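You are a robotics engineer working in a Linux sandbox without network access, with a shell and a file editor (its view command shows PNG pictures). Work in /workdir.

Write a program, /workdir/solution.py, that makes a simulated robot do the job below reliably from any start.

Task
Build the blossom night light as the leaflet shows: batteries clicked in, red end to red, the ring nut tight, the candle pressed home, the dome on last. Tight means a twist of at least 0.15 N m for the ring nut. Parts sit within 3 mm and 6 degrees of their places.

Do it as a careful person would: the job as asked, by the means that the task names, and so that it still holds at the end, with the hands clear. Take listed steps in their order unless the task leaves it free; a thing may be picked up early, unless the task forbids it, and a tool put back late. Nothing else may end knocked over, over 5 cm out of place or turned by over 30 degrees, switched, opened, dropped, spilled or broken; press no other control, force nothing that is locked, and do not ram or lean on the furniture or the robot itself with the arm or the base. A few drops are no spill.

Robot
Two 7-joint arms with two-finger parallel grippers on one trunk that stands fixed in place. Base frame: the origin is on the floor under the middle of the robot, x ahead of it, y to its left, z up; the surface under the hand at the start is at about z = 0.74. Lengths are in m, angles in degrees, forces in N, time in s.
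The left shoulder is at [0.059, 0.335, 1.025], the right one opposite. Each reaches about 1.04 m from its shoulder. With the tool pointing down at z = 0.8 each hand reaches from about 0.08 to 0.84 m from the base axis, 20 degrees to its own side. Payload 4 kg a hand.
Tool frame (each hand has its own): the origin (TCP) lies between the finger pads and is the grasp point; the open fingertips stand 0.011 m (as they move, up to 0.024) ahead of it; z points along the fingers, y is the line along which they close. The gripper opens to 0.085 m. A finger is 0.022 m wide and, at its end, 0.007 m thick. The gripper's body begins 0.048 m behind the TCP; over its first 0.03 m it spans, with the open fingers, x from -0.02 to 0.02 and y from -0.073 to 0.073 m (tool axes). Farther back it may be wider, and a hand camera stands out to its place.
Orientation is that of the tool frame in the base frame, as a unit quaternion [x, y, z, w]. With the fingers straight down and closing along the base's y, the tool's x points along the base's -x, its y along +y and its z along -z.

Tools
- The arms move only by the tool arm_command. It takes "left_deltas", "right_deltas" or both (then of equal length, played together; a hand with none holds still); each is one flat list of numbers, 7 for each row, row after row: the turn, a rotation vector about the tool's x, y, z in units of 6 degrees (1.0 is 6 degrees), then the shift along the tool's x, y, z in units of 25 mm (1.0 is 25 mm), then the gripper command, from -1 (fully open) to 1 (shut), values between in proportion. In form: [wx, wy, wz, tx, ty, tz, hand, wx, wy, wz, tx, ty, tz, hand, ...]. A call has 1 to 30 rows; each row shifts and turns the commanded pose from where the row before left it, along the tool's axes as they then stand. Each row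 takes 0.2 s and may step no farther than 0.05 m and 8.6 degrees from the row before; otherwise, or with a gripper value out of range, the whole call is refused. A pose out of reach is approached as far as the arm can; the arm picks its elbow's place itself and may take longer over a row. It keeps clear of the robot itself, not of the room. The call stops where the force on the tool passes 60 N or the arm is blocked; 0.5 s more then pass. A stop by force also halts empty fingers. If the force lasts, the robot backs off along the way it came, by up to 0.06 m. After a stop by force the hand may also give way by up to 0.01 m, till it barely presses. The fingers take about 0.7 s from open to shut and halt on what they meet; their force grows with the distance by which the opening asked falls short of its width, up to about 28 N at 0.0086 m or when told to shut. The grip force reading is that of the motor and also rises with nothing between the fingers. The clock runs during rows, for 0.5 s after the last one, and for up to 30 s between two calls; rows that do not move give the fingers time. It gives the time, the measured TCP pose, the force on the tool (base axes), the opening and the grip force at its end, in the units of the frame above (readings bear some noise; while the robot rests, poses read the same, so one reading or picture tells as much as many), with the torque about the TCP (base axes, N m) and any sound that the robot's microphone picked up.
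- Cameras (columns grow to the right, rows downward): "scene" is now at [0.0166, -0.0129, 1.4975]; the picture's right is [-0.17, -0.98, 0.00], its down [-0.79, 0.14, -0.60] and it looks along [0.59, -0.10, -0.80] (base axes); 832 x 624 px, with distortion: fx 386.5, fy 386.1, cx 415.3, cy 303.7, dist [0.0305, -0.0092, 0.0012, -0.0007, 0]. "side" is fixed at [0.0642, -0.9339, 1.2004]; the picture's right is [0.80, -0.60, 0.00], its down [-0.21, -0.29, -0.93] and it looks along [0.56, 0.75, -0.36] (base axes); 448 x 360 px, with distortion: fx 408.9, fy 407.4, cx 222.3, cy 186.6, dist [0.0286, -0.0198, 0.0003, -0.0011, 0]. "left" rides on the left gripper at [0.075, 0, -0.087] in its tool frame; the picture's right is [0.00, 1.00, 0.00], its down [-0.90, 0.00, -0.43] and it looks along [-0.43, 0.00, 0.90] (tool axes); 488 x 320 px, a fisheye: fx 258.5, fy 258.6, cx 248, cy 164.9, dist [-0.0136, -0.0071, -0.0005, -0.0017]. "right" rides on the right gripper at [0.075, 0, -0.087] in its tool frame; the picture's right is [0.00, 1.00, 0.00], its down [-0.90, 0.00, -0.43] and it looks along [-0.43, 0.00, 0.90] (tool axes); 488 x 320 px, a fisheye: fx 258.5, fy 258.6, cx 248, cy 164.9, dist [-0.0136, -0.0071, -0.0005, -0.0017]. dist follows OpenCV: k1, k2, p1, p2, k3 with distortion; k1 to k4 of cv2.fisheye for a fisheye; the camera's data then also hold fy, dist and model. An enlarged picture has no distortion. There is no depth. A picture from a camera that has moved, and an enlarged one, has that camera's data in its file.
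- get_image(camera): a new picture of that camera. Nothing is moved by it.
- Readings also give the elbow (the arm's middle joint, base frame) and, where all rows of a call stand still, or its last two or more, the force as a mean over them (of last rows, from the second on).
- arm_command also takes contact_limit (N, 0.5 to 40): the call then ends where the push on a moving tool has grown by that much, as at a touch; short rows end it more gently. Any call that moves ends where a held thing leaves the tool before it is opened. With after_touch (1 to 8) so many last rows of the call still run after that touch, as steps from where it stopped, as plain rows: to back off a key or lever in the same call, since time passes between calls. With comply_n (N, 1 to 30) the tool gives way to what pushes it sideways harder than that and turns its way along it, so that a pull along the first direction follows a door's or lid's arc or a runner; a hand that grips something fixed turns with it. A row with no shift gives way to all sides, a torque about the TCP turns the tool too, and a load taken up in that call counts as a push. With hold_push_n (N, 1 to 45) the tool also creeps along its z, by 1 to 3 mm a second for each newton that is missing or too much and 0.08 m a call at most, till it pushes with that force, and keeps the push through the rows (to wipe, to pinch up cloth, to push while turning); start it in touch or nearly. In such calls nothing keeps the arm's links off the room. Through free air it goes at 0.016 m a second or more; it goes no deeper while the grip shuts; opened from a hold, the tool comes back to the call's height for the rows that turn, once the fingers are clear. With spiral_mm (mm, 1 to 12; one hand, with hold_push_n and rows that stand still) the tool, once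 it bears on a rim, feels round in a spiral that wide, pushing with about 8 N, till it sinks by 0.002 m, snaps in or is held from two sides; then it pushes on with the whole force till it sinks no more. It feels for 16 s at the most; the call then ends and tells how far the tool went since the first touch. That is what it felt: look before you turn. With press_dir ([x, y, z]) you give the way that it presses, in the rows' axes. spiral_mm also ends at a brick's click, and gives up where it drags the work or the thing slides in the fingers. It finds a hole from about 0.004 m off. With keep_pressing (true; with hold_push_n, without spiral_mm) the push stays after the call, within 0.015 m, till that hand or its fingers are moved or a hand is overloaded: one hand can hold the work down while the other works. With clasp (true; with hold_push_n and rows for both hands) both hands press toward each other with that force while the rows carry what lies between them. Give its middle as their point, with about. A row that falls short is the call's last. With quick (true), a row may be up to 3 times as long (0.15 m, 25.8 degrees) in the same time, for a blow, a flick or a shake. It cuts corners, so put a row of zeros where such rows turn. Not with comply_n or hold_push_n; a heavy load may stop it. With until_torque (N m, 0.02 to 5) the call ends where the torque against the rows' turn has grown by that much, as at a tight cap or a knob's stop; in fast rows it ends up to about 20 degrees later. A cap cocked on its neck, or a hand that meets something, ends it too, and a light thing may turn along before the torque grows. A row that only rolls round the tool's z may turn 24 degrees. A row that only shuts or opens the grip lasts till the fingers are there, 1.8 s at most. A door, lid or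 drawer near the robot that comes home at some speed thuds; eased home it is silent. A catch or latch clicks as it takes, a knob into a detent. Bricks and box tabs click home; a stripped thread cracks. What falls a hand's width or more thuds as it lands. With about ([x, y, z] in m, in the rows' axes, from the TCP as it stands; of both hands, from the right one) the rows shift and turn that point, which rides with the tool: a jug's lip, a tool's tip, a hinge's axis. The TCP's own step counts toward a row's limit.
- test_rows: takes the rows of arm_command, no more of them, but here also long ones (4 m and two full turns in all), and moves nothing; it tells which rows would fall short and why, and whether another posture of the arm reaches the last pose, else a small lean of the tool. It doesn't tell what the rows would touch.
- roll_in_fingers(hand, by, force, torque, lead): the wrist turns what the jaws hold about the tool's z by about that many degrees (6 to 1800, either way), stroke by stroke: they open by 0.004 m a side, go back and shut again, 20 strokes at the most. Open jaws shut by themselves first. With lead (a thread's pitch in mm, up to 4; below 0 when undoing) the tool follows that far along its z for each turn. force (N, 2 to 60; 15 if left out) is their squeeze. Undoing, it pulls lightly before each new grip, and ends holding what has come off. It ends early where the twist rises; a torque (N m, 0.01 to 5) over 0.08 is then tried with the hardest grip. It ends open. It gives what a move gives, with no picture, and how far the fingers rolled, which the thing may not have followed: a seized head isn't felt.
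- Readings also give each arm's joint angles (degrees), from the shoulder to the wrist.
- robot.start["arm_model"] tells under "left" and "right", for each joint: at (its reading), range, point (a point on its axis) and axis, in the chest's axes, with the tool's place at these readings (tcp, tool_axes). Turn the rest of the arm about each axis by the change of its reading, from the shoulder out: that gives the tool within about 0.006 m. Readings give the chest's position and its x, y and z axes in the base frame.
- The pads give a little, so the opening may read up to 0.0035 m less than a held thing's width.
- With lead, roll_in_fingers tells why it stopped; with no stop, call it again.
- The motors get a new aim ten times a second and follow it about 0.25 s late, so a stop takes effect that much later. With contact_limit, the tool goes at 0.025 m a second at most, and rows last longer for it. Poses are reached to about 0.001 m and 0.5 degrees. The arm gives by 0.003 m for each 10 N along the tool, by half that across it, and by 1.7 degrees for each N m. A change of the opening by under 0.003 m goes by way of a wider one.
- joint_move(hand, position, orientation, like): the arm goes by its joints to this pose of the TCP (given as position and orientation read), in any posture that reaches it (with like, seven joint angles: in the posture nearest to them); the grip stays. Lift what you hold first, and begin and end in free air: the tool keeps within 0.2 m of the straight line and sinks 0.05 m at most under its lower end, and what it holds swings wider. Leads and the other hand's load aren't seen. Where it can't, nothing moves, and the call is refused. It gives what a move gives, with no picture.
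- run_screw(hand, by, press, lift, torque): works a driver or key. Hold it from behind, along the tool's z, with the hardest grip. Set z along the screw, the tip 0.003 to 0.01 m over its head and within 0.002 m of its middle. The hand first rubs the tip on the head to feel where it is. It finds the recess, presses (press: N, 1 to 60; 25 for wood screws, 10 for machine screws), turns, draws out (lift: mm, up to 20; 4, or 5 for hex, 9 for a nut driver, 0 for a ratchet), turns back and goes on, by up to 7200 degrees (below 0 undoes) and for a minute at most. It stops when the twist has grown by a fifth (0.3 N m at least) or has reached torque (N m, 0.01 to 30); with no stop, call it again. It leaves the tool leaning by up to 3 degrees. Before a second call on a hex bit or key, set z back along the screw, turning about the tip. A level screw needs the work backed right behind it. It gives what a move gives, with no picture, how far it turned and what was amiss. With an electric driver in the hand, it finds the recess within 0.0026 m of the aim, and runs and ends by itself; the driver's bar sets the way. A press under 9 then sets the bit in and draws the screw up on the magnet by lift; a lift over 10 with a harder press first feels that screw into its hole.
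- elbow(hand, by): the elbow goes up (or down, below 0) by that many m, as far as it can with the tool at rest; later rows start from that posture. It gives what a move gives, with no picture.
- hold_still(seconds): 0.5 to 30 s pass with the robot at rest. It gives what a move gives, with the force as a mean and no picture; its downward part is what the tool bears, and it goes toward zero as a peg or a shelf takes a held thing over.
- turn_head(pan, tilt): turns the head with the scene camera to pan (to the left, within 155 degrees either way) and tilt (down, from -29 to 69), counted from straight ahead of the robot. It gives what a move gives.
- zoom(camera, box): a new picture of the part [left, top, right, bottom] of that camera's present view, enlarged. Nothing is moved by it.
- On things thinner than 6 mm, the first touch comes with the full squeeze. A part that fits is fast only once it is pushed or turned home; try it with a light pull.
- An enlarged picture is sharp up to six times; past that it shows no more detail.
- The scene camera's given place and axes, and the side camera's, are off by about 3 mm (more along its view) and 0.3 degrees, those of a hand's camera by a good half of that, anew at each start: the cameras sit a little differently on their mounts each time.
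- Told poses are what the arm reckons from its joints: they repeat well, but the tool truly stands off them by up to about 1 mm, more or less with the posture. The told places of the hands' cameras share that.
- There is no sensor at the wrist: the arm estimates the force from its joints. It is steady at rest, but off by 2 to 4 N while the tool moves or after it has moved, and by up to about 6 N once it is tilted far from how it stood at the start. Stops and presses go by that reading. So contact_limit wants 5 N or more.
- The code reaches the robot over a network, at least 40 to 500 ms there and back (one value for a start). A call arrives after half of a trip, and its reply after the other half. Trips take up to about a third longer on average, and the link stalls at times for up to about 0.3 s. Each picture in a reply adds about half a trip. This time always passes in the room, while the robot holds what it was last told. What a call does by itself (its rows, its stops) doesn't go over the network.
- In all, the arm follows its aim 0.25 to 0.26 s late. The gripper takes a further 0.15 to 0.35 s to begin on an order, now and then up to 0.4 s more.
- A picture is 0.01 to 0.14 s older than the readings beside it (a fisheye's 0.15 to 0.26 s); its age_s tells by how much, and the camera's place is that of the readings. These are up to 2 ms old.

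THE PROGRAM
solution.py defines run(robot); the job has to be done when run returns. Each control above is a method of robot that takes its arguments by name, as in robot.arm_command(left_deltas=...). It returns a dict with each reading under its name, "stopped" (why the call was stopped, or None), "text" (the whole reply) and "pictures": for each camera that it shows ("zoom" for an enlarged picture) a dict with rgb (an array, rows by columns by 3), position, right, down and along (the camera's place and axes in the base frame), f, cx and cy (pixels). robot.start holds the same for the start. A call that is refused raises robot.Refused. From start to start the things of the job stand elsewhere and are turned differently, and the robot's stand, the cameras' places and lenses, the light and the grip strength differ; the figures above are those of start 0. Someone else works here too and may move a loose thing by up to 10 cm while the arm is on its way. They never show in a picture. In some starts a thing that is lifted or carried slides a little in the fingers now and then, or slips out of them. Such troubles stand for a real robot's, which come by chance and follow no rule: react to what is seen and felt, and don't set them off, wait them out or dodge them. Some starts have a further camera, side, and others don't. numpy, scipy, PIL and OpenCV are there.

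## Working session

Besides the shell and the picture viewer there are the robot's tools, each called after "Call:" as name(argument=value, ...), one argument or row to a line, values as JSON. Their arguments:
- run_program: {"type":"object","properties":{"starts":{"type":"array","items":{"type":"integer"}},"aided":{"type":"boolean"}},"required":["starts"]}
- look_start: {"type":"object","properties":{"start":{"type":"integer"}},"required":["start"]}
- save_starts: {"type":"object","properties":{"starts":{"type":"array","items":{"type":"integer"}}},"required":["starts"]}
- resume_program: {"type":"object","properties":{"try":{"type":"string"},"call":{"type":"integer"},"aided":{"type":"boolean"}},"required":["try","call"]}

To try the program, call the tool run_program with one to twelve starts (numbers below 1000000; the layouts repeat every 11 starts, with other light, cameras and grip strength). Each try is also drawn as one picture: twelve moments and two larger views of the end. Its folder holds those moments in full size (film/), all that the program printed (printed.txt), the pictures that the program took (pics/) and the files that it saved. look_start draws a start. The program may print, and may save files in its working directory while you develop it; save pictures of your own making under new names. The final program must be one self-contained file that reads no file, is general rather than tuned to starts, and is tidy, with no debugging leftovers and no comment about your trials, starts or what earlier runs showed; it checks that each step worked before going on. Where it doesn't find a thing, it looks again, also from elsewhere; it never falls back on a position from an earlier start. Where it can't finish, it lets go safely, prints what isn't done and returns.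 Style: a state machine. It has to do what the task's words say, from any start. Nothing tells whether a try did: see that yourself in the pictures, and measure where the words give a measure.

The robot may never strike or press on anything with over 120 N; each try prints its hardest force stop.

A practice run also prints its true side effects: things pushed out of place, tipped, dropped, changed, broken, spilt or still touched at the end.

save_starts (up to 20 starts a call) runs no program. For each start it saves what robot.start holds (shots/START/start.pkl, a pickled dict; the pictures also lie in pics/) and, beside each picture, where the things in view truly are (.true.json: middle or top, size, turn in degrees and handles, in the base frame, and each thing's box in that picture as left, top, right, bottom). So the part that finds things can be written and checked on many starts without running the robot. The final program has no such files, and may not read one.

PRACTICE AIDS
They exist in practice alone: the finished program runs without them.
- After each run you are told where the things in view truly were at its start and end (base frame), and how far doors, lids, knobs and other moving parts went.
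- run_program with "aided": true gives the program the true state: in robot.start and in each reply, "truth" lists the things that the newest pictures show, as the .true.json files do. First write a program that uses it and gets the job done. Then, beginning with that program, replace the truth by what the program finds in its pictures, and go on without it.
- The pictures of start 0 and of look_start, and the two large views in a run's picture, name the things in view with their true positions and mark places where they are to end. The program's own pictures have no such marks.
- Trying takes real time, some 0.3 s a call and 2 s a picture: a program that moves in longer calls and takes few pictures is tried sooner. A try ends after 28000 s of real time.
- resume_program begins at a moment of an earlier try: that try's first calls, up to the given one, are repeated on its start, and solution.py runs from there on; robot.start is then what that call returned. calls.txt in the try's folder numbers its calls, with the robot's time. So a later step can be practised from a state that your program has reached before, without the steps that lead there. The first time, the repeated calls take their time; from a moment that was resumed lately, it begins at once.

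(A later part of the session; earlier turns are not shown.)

```bash
cd /workdir; cat src/e_room.py | sed -n 1,75p
```

```text
# --------------------------------------------------------------------------------------------------- clearance

FINGER_WIDTH = 22 * MM
HAND_CAMERA = vec(75, 0, -87) * MM
AMPLE = 30 * MM


def tip(opening):
    """How far the fingertips stand ahead of the tool's origin."""
    return 0.0243 - 0.0571 + np.sqrt(0.0571 ** 2 - max(0.0, opening / 2 - 0.006) ** 2)


def tool_rotation(facing, pitch=0.0):
    """Fingers down with the camera on the side of a heading; a positive pitch tips them away from that side."""
    return turn(Z, facing) @ np.diag([1.0, -1.0, -1.0]) @ turn(Y, -pitch)


def finger_sections(opening):
    """Cross-sections (half width, inner y, outer y, z) of one finger and its links from the tip back."""
    pad, end = opening / 2, tip(opening)
    knuckle = -0.063 - 0.28 * opening
    return [(0.011, pad, pad + 0.0075, end), (0.011, pad, pad + 0.013, end - 0.036),
            (0.0135, pad, pad + 0.027, end - 0.0445), (0.0135, pad, pad + 0.0315, end - 0.051),
            (0.0135, 0.02, 0.061 + 0.12 * opening, knuckle)]


def finger_pieces(opening):
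    """Convex pieces, in the tool frame, of what the hand hides from its own camera."""
    sections = [[vec(sx * half, y, z) for sx in (-1, 1) for y in (inner, outer)]
                for half, inner, outer, z in finger_sections(opening)]
    link = [vec(x, y, z) for x in (-0.02, 0.02) for y, z in (
        (opening / 2, tip(opening) - 0.04), (opening / 2 + 0.015, tip(opening) - 0.04), (0.007, -0.07), (0.02, -0.07))]
    pieces = [np.array(a + b) for a, b in zip(sections, sections[1:])] + [np.array(link)]
    return [piece * vec(1, side, 1) for piece in pieces for side in (-1, 1)]


@functools.lru_cache(maxsize=None)
def outside(opening):
    """Points on the outside of the hand and the wrist in the tool frame."""
    points = []
    sections = np.array(finger_sections(opening))
    for a, b in zip(sections, sections[1:]):
        for half, inner, outer, z in np.linspace(a, b, 5):
            points += [(x, y, z) for x in np.linspace(-half, half, 4) for y in (inner, (inner + outer) / 2, outer)]
    for y, z in np.linspace((opening / 2 + 0.008, tip(opening) - 0.04), (0.013, -0.075), 5):
        points += [(x, y + dy, z) for x in (-0.02, 0.02) for dy in (-0.006, 0.006)]
    points = np.vstack([points, np.array(points) * vec(1, -1, 1)])
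    body = lathe((-62, 20), (-78, 34), *[(-z, 39 if z < 140 else 47) for z in range(95, 380, 18)])
    boxes = [block((56, 75, 94), (-15, 0, 15), (-106, -87, -68)),
             block((-65, -48), range(-24, 25, 12), range(-185, -109, 15)),
             block((55, 70, 85), range(-51, 52, 17), (-200, -180, -160))]
    return np.vstack([points, body, *boxes])


class Room:
    """What stands on the table, as upright rings and boxes, and how far points are from it."""

    def __init__(self, things):
        self.rings, self.boxes = [], []
        for thing in things:
            self.add(thing.kind, thing.pose)
        self.rings = np.array(self.rings).reshape(-1, 5)

    def ring(self, point, outer, top, inner=-1000):
        self.rings.append([point[0], point[1], inner * MM, outer * MM, point[2] + top * MM])

    def add(self, kind, pose):
        boxes = {'rack': ((0, 0, 18), (118, 56), 0), 'rest': ((0, 0, 6), (115, 37.5), 0),
                 'leaflet': ((95, 0, 140), (100, 215), 1.4)}
        if kind in boxes:
            middle, half, slope = boxes[kind]
            self.boxes.append((Pose(pose(vec(*middle) * MM), pose.R).inverse(), vec(*half) * MM, slope))
        if kind == 'rest':
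            self.ring(pose(X * 90 * MM), 11, 20)
            for peg in block((-35, -17, 17, 35), (-18, 18), (0,)):
```

```bash
cd /workdir; wc -l src/*; cat build.py; cat sub.py; ls
```

```text
   115 src/a_geom.py
    90 src/b_shapes.py
   239 src/c_vision.py
   326 src/d_find.py
   124 src/e_room.py
   303 src/f_robot.py
   214 src/g_plan.py
   331 src/h_bench.py
   584 src/i_job.py
  2326 total
import glob,sys
def source(dev=None):
    s=''.join(open(f).read() for f in sorted(glob.glob('/workdir/src/[a-y]_*.py')))
    return s+(open(dev).read() if dev else '')
if __name__=='__main__':
    open('/workdir/solution.py','w').write(source(sys.argv[1] if len(sys.argv)>1 else None))
def sub(f,a,b):
    f=[g for g in __import__('glob').glob(f'/workdir/src/{f}_*.py')][0] if len(f)==1 else f
    s=open(f).read(); assert s.count(a)==1,(f,s.count(a),a); open(f,'w').write(s.replace(a,b,1))
build.py
cases.pkl
cases.py
col.py
dev.py
e1.py
e2.py
e3.py
e4.py
e5.py
e6.py
e_edit1.py
e_edit10.py
e_edit11.py
e_edit12.py
e_edit13.py
e_edit2.py
e_edit3.py
e_edit4.py
e_edit5.py
e_edit6.py
e_edit7.py
e_edit8.py
e_edit9.py
inj.py
lay.py
lg.sh
lib.py
log.txt
mont.py
mos.py
nud.py
ov.py
pic.py
pics
pl.sh
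runs
shots
solution.py
src
src_019
src_021
src_022
start0
sub.py
t1.py
t_b.py
t_batt.py
t_can.py
t_can2.py
t_col.py
t_deck.py
t_dome.py
t_dome2.py
t_dome3.py
t_drop.py
t_f56.py
t_fall.py
t_held.py
t_hs.py
t_hs2.py
t_inh.py
t_j.py
t_j2.py
t_lamp.py
t_load.py
t_m56.py
t_map.py
t_meas.py
t_non.py
t_nz.py
t_op.py
t_p2.py
t_plan.py
t_push.py
t_rack.py
t_rim.py
t_shape.py
t_show.py
t_slip.py
t_sur.py
t_sur2.py
t_tight.py
t_x.py
v
```

```bash
cd /workdir; cat src/i_job.py
```

```text
# ----------------------------------------------------------------------------------------------------- the job

NUT_START, NUT_SEAT, THREAD_PITCH = 56.5 * MM, 52 * MM, 1.5 * MM
STROKE, FREE_TURN = 300, 720  # the wrist's turn for one grip, and how far the nut surely runs free
CANDLE_SEAT = 52.5 * MM
# Where a pick or the dome is tried round the aim (mm): toward the hand's camera and sideways.
PROBES = ((0, 0), (2, 0), (-2, 0), (0, 2), (0, -2), (4, 0), (-4, 0))


class State(enum.Enum):
    PREPARE = 'finding the parts'
    BATTERIES = 'clicking in the batteries'
    DECK = 'setting the deck on the base'
    NUT = 'setting the ring nut on the post'
    TIGHTEN = 'tightening the ring nut'
    CANDLE = 'pressing the candle home'
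    LEAVES = 'planting the leaves'
    BLOSSOMS = 'planting the blossoms'
    INSPECT = 'checking the picks'
    DOME = 'setting the dome on'
    DONE = 'done'


class Job(Bench):
    """The steps of the leaflet, one state each."""

    MAX_HITCHES = 8  # in a row, with no further part fitted

    def __init__(self, robot):
        super().__init__(robot)
        self.troubles = (Hitch, robot.Refused, ValueError, cv2.error)
        self.screwed = 0.0
        self.plan = None
        self.setbacks = 0

    def run(self):
        steps = {
            State.PREPARE: self.prepare, State.BATTERIES: self.fit_battery, State.DECK: self.fit_deck,
            State.NUT: self.fit_nut, State.TIGHTEN: self.tighten, State.CANDLE: self.fit_candle,
            State.LEAVES: self.fit_leaf, State.BLOSSOMS: self.fit_blossom, State.INSPECT: self.inspect,
            State.DOME: self.fit_dome,
        }
        state, hitches, troubled, most_fitted = State.PREPARE, 0, False, 0
        while state is not State.DONE and hitches <= self.MAX_HITCHES:
            try:
                if troubled:
                    self.recover()
                state, troubled = steps[state](), False
            except Impasse as trouble:
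                print(f'While {state.value}: {trouble}')
                break
            except self.troubles as trouble:
                print(f'While {state.value}: {trouble}')
                hitches, troubled = hitches + 1, True
            if len(self.fitted) > most_fitted:
                hitches, most_fitted = 0, len(self.fitted)
                for arm in self.arms:
                    arm.snags.clear()
        self.finish()
        states = list(State)
        undone = [left.value for left in states[states.index(state):-1]]
        print('Not done: ' + ', '.join(undone) + '.' if undone else 'The night light is built.')

    def recover(self):
        """Gets the hands clear and looks at the table again. A part that keeps failing is laid down for a new grip."""
        for arm in self.arms:
            self.withdraw(arm)
        self.survey()
        self.setbacks += 1
        for arm in self.arms:
            if arm.held and self.setbacks > 1:
                self.lay_down(arm)
                self.survey()
        if not any(arm.held for arm in self.arms):
            self.clear_lamp()

    def clear_lamp(self):
        """Takes parts that have fallen onto the lamp off it, after the picks that stand in the way of that."""
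        for thing in [t for t in self.loose if t.lying and norm(flat(t.middle - self.lamp.p)) < 0.08]:
            while not self.fetch(thing, self.table_stops(thing)):
                self.unplant_near(thing)
            self.rest_at_stop(self.plan)

    def unplant_near(self, fallen):
        """Moves the planted pick that is nearest to a fallen part to the rack."""
        planted = {slot: Thing(t.kind, self.lamp @ t.pose) for slot, t in self.fitted.items() if t.kind in PICKS}
        for slot in sorted(planted, key=lambda slot: norm(flat(planted[slot].middle - fallen.middle)))[:3]:
            home = self.fitted.pop(slot)
            self.loose.append(planted[slot])
            if self.fetch(planted[slot], self.rack_stops(planted[slot])):
                return self.rest_at_stop(self.plan)
            self.fitted[slot] = home
            self.loose.pop()
        self.nudge(fallen)
        raise Hitch(f'no hand can grip the {fallen.kind} on the lamp')

    def finish(self):
        for arm in self.arms:
            try:
                self.withdraw(arm)
                if arm.held:
                    self.lay_down(arm)
                self.park(arm)
            except self.troubles as trouble:
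                print(f'While clearing the {arm.name} hand: {trouble}')

    @staticmethod
    def withdraw(arm):
        if not arm.held and arm.asked < max(arm.opening - 2 * MM, MM):
            arm.release()
        if arm.pose.p[2] < 0.93:
            with contextlib.suppress(Hitch):
                arm.lift(0.06)

    def lay_down(self, arm):
        """Sets what a hand holds on a free spot of the table."""
        part = arm.pose @ arm.held.pose
        lowest = Thing(arm.held.kind, part).lowest
        spots = self.free_spots(0.1 if arm.held.kind in ('deck', 'dome') else 0.06) or self.free_spots(0.04)
        for spot in sorted(spots, key=lambda spot: norm(spot - vec(0.5, 0.15 * arm.side, TABLE))):
            facing = heading(spot - arm.shoulder) - heading(arm.pose.R[:, 0])
            tool = arm.pose.turned(turn(Z, facing), part.p) + level(spot - part.p, TABLE - lowest)
            cost = standing_cost(arm, tool, (arm.opening + 7 * MM,), Z * 0.04, self.room())
            if cost is not None and cost < 10:
                with arm.trying(tool):
                    self.go(arm, tool + Z * 0.04)
                    self.lower(arm, tool, 0.015, past=3 * MM)
                self.let_go(arm)
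                return
        raise Hitch(f'there is no room to lay the {arm.held.kind} down')

    # ---- getting a part to where it goes

    def free_spots(self, radius):
        room, disc = self.room(), lathe((2, radius / MM - 25), (2, radius / MM / 3))
        return [spot for spot in self.bare_spots(radius, 0.03) if room.clearance(spot + disc) > 25 * MM]

    def rack_stops(self, thing):
        """The free holes of the rack in which a pick can wait for a better grip or for the other hand."""
        if thing.kind not in PICKS or 'rack' not in self.boards:
            return []
        rack, shoulder = self.boards['rack'], self.nearest_arm(self.lamp.p).shoulder
        others = [other for other in self.loose if other is not thing or not thing.lying]
        return [Place('rack', Pose(hole - Z * PICK_DEPTH), True, 52, cost=8 * norm(rack(hole) - shoulder))
                for hole in RACK_HOLES if all(norm(flat(other.middle - rack(hole))) > 0.045 for other in others)]

    def table_stops(self, thing):
        """Places on the table where a part can wait, the most promising first."""
        if not thing.lying and thing.kind != 'nut':
            return []
        rotation = turn(Y, 95 if thing.inverted else MARKS[thing.kind].lean)
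        corners = np.vstack(pieces_of(thing.kind, Pose(np.zeros(3), rotation)))
        centred = Pose(-level((corners.min(0) + corners.max(0)) / 2, corners[:, 2].min()), rotation)
        chosen = []
        for spot in sorted(self.free_spots(0.065) or self.free_spots(0.045), key=lambda spot: norm(spot - X * 0.45)):
            if len(chosen) < 4 and all(norm(spot - other) > 0.08 for other in chosen):
                chosen.append(spot)
        return [Place('room', upright(spot, yaw) @ centred, not thing.lying, 60)
                for spot in chosen for yaw in ((180, 0, 90, 270) if thing.lying else (0,))]

    def plan_for(self, thing, places, arms, stay=None):
        """The best way to get a part to one of the places, or to a stop from which it gets there more easily."""
        room = self.room(without=thing)

        def best(part, goals, hands=self.arms, near=None):
            return best_plan(part, goals, hands, self.frames, room, near)

        def resting_at(stop):
            return settled(Thing(thing.kind, self.frames[stop.frame] @ stop.pose))

        def route(part, hands=self.arms, near=None):
            """The whole cost and the first leg of the way, straight or by the rack."""
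            direct = best(part, places, hands, near)
            cost = direct.cost if direct else np.inf
            holes = self.rack_stops(thing) if cost > 9 else []
            while holes and (leg := best(part, holes, hands, near)):
                onward = best(resting_at(leg.place), places)
                if onward:
                    return (cost, direct) if cost < leg.cost + onward.cost else (leg.cost + onward.cost, leg)
                holes.remove(leg.place)
            return cost, direct

        if not places or places[0].frame != 'lamp':
            return best(thing, places, arms, stay) if places else None
        total, plan = route(thing, arms, stay)
        for stop in self.table_stops(thing) if total > 28 else []:
            first = best(thing, [stop], arms, stay)
            rest = route(resting_at(stop))[0] if first else np.inf
            if rest < np.inf:
                return first if first.cost + rest < total else plan
        return plan

    def bring(self, places_by_kind):
        """Gets a part into a hand that can set it at one of the places for its kind. Returns the plan for that."""
        for _ in range(5):
            if not any(arm.held for arm in self.arms):
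                self.take(places_by_kind)
            if self.plan.place.frame == 'lamp':
                return self.plan
            self.rest_at_stop(self.plan)
        raise Hitch('the part does not get to the lamp')

    def take(self, places_by_kind):
        if not any(thing.kind in places_by_kind for thing in self.loose):
            self.survey()
        if not any(thing.kind in places_by_kind for thing in self.loose):
            self.search(list(places_by_kind))
        owner = self.nearest_arm(self.lamp.p)
        things = sorted((thing for thing in self.loose if thing.kind in places_by_kind),
                        key=lambda t: norm(t.middle - owner.shoulder) + t.lying * (t.kind in PICKS))
        if not any(self.fetch(thing, places_by_kind[thing.kind]) for thing in things):
            any(self.nudge(thing) for thing in things)
            raise Hitch(f'no hand can grip the {things[0].kind} where it is')

    def fetch(self, thing, places):
        """Measures a part and grips it for its way to one of the places. Returns False where there is no such way."""
        plan = self.plan_for(thing, places, self.arms)
        if plan is None and not thing.measured:
            self.measure_from_above(thing)
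            plan = self.plan_for(thing, places, self.arms)
        for _ in range(2 if plan else 0):
            arm = plan.arm
            with arm.trying(plan.take):
                self.measure(arm, thing, plan.take + Z * 0.035 + plan.take.axis * -0.025)
            plan = self.plan_for(thing, places, [arm], plan.take) or self.plan_for(thing, places, self.arms)
            if plan is None or plan.arm is arm:
                break
        if plan:
            with plan.arm.trying(plan.take):
                self.grip(thing, plan)
        return plan is not None

    def nudge(self, thing):
        """Pushes a part toward open space with shut fingers. Returns False where there is no room for that."""
        push = best_push(thing, self.arms, self.room(without=thing))
        if push:
            arm, start, end = push
            arm.asked = 0
            with arm.trying(start):
                self.go(arm, start + Z * 0.04)
                if arm.move(start, contact_limit=6) and not arm.pose.is_near(start, 3 * MM, 3):
                    raise Hitch(f'the hand met something on its way down beside the {thing.kind}')
            arm.snags += [start] * bool(arm.move(end, contact_limit=8))
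            arm.shift(unit(start.p - end.p) * 3 * MM)
            arm.lift(0.05)
        return push is not None

    def grip(self, thing, plan):
        arm, grasp = plan.arm, plan.grasp
        arm.asked = grasp.opening
        self.go(arm, plan.take + jaws_up(plan.take) * 0.035, without=thing)
        if arm.move(plan.take, contact_limit=8) and norm(arm.pose.p - plan.take.p) > 2 * MM:
            raise Hitch(f'the hand met something on its way down to the {thing.kind}')
        arm.grip(0)
        if not -5 * MM < arm.opening - grasp.width < 3.5 * MM:
            raise Hitch(f'the fingers did not close on the {thing.kind}')
        self.loose.remove(thing)
        arm.held, grasp.closed, self.plan, self.setbacks = grasp, arm.opening, plan, 0
        self.dome_taken |= thing.kind == 'dome'
        if thing.kind in PICKS and not thing.lying:
            grasp.pose = arm.pose.inverse() @ thing.pose
        else:
            grasp.pose = grasp.pose + (plan.take.p[2] - arm.pose.p[2]) * (Z @ arm.pose.R)
        self.watch_load(arm, 'gripped')
        arm.lift(0.045)

    def put_pose(self, plan):
        """The tool pose that sets the part, as it now sits in the fingers, at its place."""
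        frame, held = self.frames[plan.place.frame], plan.arm.held.pose
        goal, rotation = frame @ plan.place.pose, (frame @ plan.put).R
        if plan.grasp.kind == 'deck':
            rotation = goal.R @ held.R.T
        rotation = swing(rotation @ held.axis, goal.axis) @ rotation
        return Pose(goal.p - rotation @ held.p, rotation)

    def turn_put(self, plan):
        """Turns a plan's put about the vertical where the part has shifted in the fingers so that the hand would not
        reach it or would touch something. Returns whether it did."""
        frame, room = self.frames[plan.place.frame], self.room()

        def cost(tool):
            standing = standing_cost(plan.arm, tool, (plan.grasp.width + 5 * MM,), Z * plan.place.drop, room)
            return np.inf if standing is None else standing

        others = put_poses(plan.place, frame, plan.grasp) if cost(self.put_pose(plan)) > 10 else []
        best = min((tool for tool in others if cost(tool) < 10), key=cost, default=None)
        if best:
            plan.put = frame.inverse() @ best
        return best is not None

    def approach(self, plan, height, since='carried'):
        """Carries the part over its place and measures both there. Returns the tool pose that sets it down."""
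        arm, place, large = plan.arm, plan.place, plan.grasp.kind in ('deck', 'dome')
        if large and not self.glance_at_lamp(arm):
            self.park(arm)
            self.glance_at_lamp(arm)
        for first in (True, False):
            self.go(arm, self.put_pose(plan) + Z * height)
            if place.frame == 'lamp':
                self.watch_lamp(arm, 0 if large else 10)
            elif place.frame == 'rack':
                self.watch_rack(arm, self.boards['rack'](place.pose.p))
            view = self.watch_load(arm, since if first else 'sighted')
            if not (first and place.any_turn and self.turn_put(plan)):
                break
        tool = self.put_pose(plan)
        if view and plan.grasp.kind in PICKS and place.frame != 'room':
            hole = self.frames[place.frame](place.pose.p) + Z * PICK_DEPTH
            for pixel in hole_pixels(view, [hole])[1]:
                offset = view.at_height(pixel, hole[2]) - hole
                tool += offset * (norm(offset) < 5 * MM)
        return tool

    @staticmethod
    def lower(arm, tool, clear, limit=6, past=0.0, step=0.004):
        """Comes down to a tool pose from a height over it, stopping at a touch. Returns the height that is left."""
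        arm.sounds = ''
        if arm.move(tool + Z * clear, contact_limit=10) and not arm.pose.is_near(tool + Z * clear, 2 * MM, 2):
            raise Hitch(f'the {arm.held.kind} met something on its way down')
        arm.move(tool + -Z * past, step, contact_limit=limit)
        return arm.pose.p[2] - tool.p[2]

    @staticmethod
    def ease_down(arm, tool, height, spiral):
        """While a part is caught more than a height over its place, presses it straight and then feels round."""
        for width in (0, spiral):
            if arm.pose.p[2] - tool.p[2] > height:
                arm.press(10, width)

    @staticmethod
    def press_home(arm, pushes):
        """Presses harder and harder until the part snaps in. Returns whether it did."""
        for force, spiral in pushes:
            if 'snap' not in arm.sounds:
                arm.press(force, spiral)
        return 'snap' in arm.sounds

    @staticmethod
    def let_go(arm, rise=0.05):
        part = arm.pose @ arm.held.pose
        arm.release()
        arm.lift(rise)
        return part

    def rest_at_stop(self, plan):
        if plan.place.frame == 'rack':
            part = self.plant(plan)
        else:
            with plan.arm.trying(plan.put):
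                if self.lower(plan.arm, self.approach(plan, 0.03), 0.008, past=MM) > 6 * MM:
                    raise Hitch('something is in the way on the table')
            part = self.let_go(plan.arm)
        self.loose.append(settled(Thing(plan.grasp.kind, part)))

    def probe(self, arm, tool, probes=PROBES, within=4 * MM):
        """Lowers a pick into its hole or the dome round the deck, trying round the aim where it meets the surface.
        Returns whether it went down."""
        forward = unit(flat(tool.R[:, 0]))
        for along, beside in probes:
            aim = tool + (forward * along + cross(Z, forward) * beside) * MM
            left = self.lower(arm, aim, PICK_DEPTH + 4 * MM, limit=5, past=2 * MM, step=1.5 * MM)
            if 2 * MM < left < 6.5 * MM:
                arm.move(aim + -Z * 2 * MM, 1.5 * MM, contact_limit=6)
            if arm.pose.p[2] - tool.p[2] < within:
                return True
            arm.shift(Z * max(tool.p[2] + PICK_DEPTH + 4 * MM - arm.pose.p[2], 3 * MM))
        return False

    def plant(self, plan):
        """Sticks a pick into its hole and lets go. Returns the pick's pose."""
        arm = plan.arm
        for since in ('carried', 'pushed', 'pushed'):
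            tool = self.approach(plan, 0.04) if since == 'carried' else None
            if tool is None or (arm.held.blindness and arm.load_has_slid):
                self.sight_axis(arm)
                tool = self.approach(plan, 0.04, 'sighted')
            sank = self.probe(arm, tool or self.approach(plan, 0.04, since))
            if sank and (self.watch_load(arm, 'pushed') or since != 'carried'):
                part, goal = arm.pose @ arm.held.pose, self.frames[plan.place.frame] @ plan.place.pose
                if part.tilt < 12 and norm(part.p - goal.p) < 7 * MM:
                    self.let_go(arm)
                    return goal.turned(turn(Z, part.yaw - goal.yaw))
            arm.lift(0.025)
        raise Hitch(f'the {plan.grasp.kind} pick does not find its hole')

    def sits(self, view, thing, within=4 * MM):
        """Whether a picture shows a fitted part in its place."""
        pose = self.lamp @ thing.pose
        others = [piece for other in self.built if other.kind in PICKS + ('candle',)
                  and norm(other.pose.p - pose.p) > 5 * MM for piece in hull_of(other.kind, other.pose)]
        seen, score = fit([Match(thing.kind, view, pose, hidden=others)], pose, resting_freedoms(thing.kind, pose))
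        return score > 0.35 and norm(seen.p - pose.p) < within

    @contextlib.contextmanager
    def on_trial(self, slot, thing):
        """Counts a part as fitted unless the checks that follow find otherwise."""
        self.fitted[slot] = thing
        try:
            yield
        except Hitch:
            del self.fitted[slot]
            raise

    # ---- the states

    def prepare(self):
        self.calibrate()
        return State.BATTERIES

    def fit_battery(self):
        places = [Place('lamp', Pose(holder, turn(X, -90)), False, 21, slot=('battery', i))
                  for i, holder in enumerate(HOLDERS) if ('battery', i) not in self.fitted]
        if not places:
            return State.DECK
        plan = self.bring({'battery': places})
        arm = plan.arm
        for since, along in (('gripped', 0), ('pushed', -MM), ('pushed', MM)):
            tool = self.approach(plan, 0.06, since) + self.lamp.R @ Y * along
            left = self.lower(arm, tool, 0.016, limit=12, past=8 * MM)
            if self.press_home(arm, [(20, 0)] if left < 10 * MM else []):
                self.let_go(arm, 0.07)
                self.fitted[plan.place.slot] = Thing('battery', plan.place.pose)
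                self.watch_lamp(arm)
                return State.BATTERIES
            arm.lift(0.04)
        raise Hitch('the battery does not click in')

    def fit_deck(self):
        place = Place('lamp', Pose(Z * RIM_TOP), False, 9, drop=0.05)
        plan = self.bring({'deck': [place]})
        arm = plan.arm
        tool = self.approach(plan, 0.05)
        self.lower(arm, tool, 0.04, past=6 * MM)
        self.ease_down(arm, tool, 0.025, spiral=4)
        for angle in (0, 3, -6, 9, -12):
            if 2.5 * MM < arm.pose.p[2] - tool.p[2] < 0.025:
                arm.shift(Z * 5 * MM)
                arm.move(arm.pose.turned(turn(Z, angle), self.lamp.p))
                arm.shift(Z * (tool.p[2] - 6 * MM - arm.pose.p[2]), 0.004, contact_limit=6)
        if not -4 * MM < arm.pose.p[2] - tool.p[2] < 2.5 * MM:
            raise Hitch('the deck does not come to rest on the base')
        self.let_go(arm, 0.08)
        with self.on_trial('deck', Thing('deck', place.pose)):
            self.watch_lamp(arm)
        return State.NUT

    def fit_nut(self):
        plan = self.bring({'nut': [Place('lamp', Pose(Z * NUT_START), True, 1)]})
        arm = plan.arm
        tool = self.approach(plan, 0.04)
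        self.lower(arm, tool, 0.013, past=MM)
        self.ease_down(arm, tool, 4 * MM, spiral=3)
        if arm.pose.p[2] - tool.p[2] > 4 * MM:
            raise Hitch('the ring nut does not go over the post')
        arm.release(14 * MM)
        arm.lift(0.02)
        self.fitted['nut'], self.screwed = Thing('nut', Pose(Z * NUT_SEAT)), 0.0
        return State.TIGHTEN

    def tighten(self):
        if 'nut' not in self.fitted:
            return State.NUT
        arm, width = self.plan.arm, GRIPS['nut'][1] * MM
        arm.asked = width + 14 * MM
        if norm(flat(arm.pose.p - self.lamp.p)) > 0.01 or arm.pose.p[2] > TABLE + 0.12:
            self.go(arm, self.viewpoint(arm, self.lamp.p, 0.14))
        self.watch_lamp(arm)
        while self.screwed < 2400:
            height = max(NUT_START - THREAD_PITCH * self.screwed / 360, NUT_SEAT) + 3 * MM + tip(width)
            over = Pose(self.lamp.p + Z * height, tool_rotation(heading(arm.pose.R[:, 0])))
            if arm.pose.p[2] > over.p[2] + 5 * MM:
                arm.move(Pose(level(over.p, arm.pose.p[2]), over.R))
                arm.move(over, contact_limit=10)
            arm.move(over)
            arm.command(arm.rolling(arm.pose, -30 * round((arm.roll + STROKE / 2) / 30)) or [arm.pose])
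            arm.grip(0)
            if abs(arm.opening - width) > 3 * MM:
                if not self.screwed:
                    del self.fitted['nut']
                raise Hitch('the fingers did not close on the ring nut')
            arm.shift(-Z * 1.5 * MM)
            tight = self.turn_nut(arm)
            arm.release(14 * MM)
            if tight:
                arm.lift(0.06)
                return State.CANDLE
        self.screwed = FREE_TURN
        raise Hitch('the ring nut does not get tight')

    def turn_nut(self, arm):
        """Turns the gripped nut by one stroke. Returns whether it is tight: the whole lamp, pressed to the table,
        turns with it, or its corners keep forcing the jaws apart. Either takes about twice the twist asked for."""
        yaw, end, openings = self.lamp.yaw, self.screwed + STROKE, [arm.opening]
        while self.screwed < end:
            step = min(end - self.screwed, max(15, FREE_TURN - self.screwed))
            arm.command(arm.rolling(arm.pose, step, advance=THREAD_PITCH * step / 360))
            self.screwed += step
            self.watch_lamp(arm, 20)
            openings.append(arm.opening)
            if wrap(yaw - self.lamp.yaw) > 8 or np.sum(openings > np.minimum.accumulate(openings) + MM / 2) > 5:
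                return self.screwed > FREE_TURN + 180
        return False

    def fit_candle(self):
        place = Place('lamp', Pose(Z * CANDLE_SEAT), True, 48)
        plan = self.bring({'candle': [place]})
        arm = plan.arm
        for since in ('carried', 'sighted', 'pushed'):
            if since == 'sighted':
                self.sight_axis(arm)
            tool = self.approach(plan, 0.04, since)
            self.lower(arm, tool, 0.017, past=3 * MM)
            self.press_home(arm, [(15, 3)])
            if 'snap' in arm.sounds or arm.pose.p[2] - tool.p[2] < 7 * MM:
                break
            arm.lift(0.03)
        else:
            raise Hitch('the candle does not find the hole in the post')
        # Once in the post, the candle is never pulled back: it would take the lamp along.
        snapped = self.press_home(arm, [(20, 0), (26, 0), (35, 0)])
        self.let_go(arm, 0.07)
        if not snapped:
            raise Impasse('the candle does not snap home')
        self.fitted['candle'] = Thing('candle', place.pose)
        return State.LEAVES

    def fit_pick(self, kinds):
        """Plants one more pick of these kinds. Returns False when their holes are all filled."""
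        places = {}
        for i, (hole, kind) in enumerate(zip(DECK_HOLES, DECK_PATTERN)):
            if kind in kinds and ('pick', i) not in self.fitted:
                place = Place('lamp', Pose(hole + Z * (RIM_TOP - PICK_DEPTH)), True, 45, slot=('pick', i))
                places.setdefault(kind, []).append(place)
        if places:
            plan = self.bring(places)
            pose = self.plant(plan)
            thing = Thing(plan.grasp.kind, self.lamp.inverse() @ pose)
            with self.on_trial(plan.place.slot, thing):
                if not self.sits(self.watch_lamp(plan.arm), thing):
                    raise Hitch(f'the {thing.kind} pick does not stand in its hole')
        return bool(places)

    def fit_leaf(self):
        return State.LEAVES if self.fit_pick(('leaf',)) else State.BLOSSOMS

    def fit_blossom(self):
        return State.BLOSSOMS if self.fit_pick(('leaf',)) or self.fit_pick(BLOSSOMS) else State.INSPECT

    def inspect(self):
        doubtful = [slot for slot, thing in self.fitted.items() if thing.kind in PICKS]
        if len(doubtful) < len(DECK_HOLES):
            return State.LEAVES
        arm = self.plan.arm
        arm.asked = 0.085
        for angle in (0, 100, -100):
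            self.go(arm, self.viewpoint(arm, self.lamp.p, 0.2, heading(self.lamp.p - arm.shoulder) + angle))
            view = self.watch_lamp(arm)
            doubtful = [slot for slot in doubtful if not self.sits(view, self.fitted[slot])]
            if not doubtful:
                return State.DOME
        for slot in doubtful:
            del self.fitted[slot]
        raise Hitch('not every pick stands in its hole')

    def fit_dome(self):
        place = Place('lamp', Pose(Z * RIM_TOP), True, 33, drop=0.125)
        plan = self.bring({'dome': [place]})
        arm = plan.arm
        tool = self.approach(plan, 0.125)
        clear = self.lower(arm, tool + Z * 0.02, 0.085, limit=5) < 3 * MM
        if not (clear and self.probe(arm, tool, PROBES[:5], within=6.5 * MM)):
            arm.lift(0.125)
            raise Hitch('the dome does not go down')
        dome = Thing('dome', self.let_go(arm, 0.06))
        self.loose.append(dome)
        self.measure(arm, dome, arm.pose)
        self.watch_lamp(arm, 0)
        if norm(dome.pose.p - self.lamp(place.pose.p)) > 6 * MM or dome.pose.tilt > 6:
            raise Hitch('the dome does not sit on the base')
        return State.DONE


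def run(robot):
    Job(robot).run()
```

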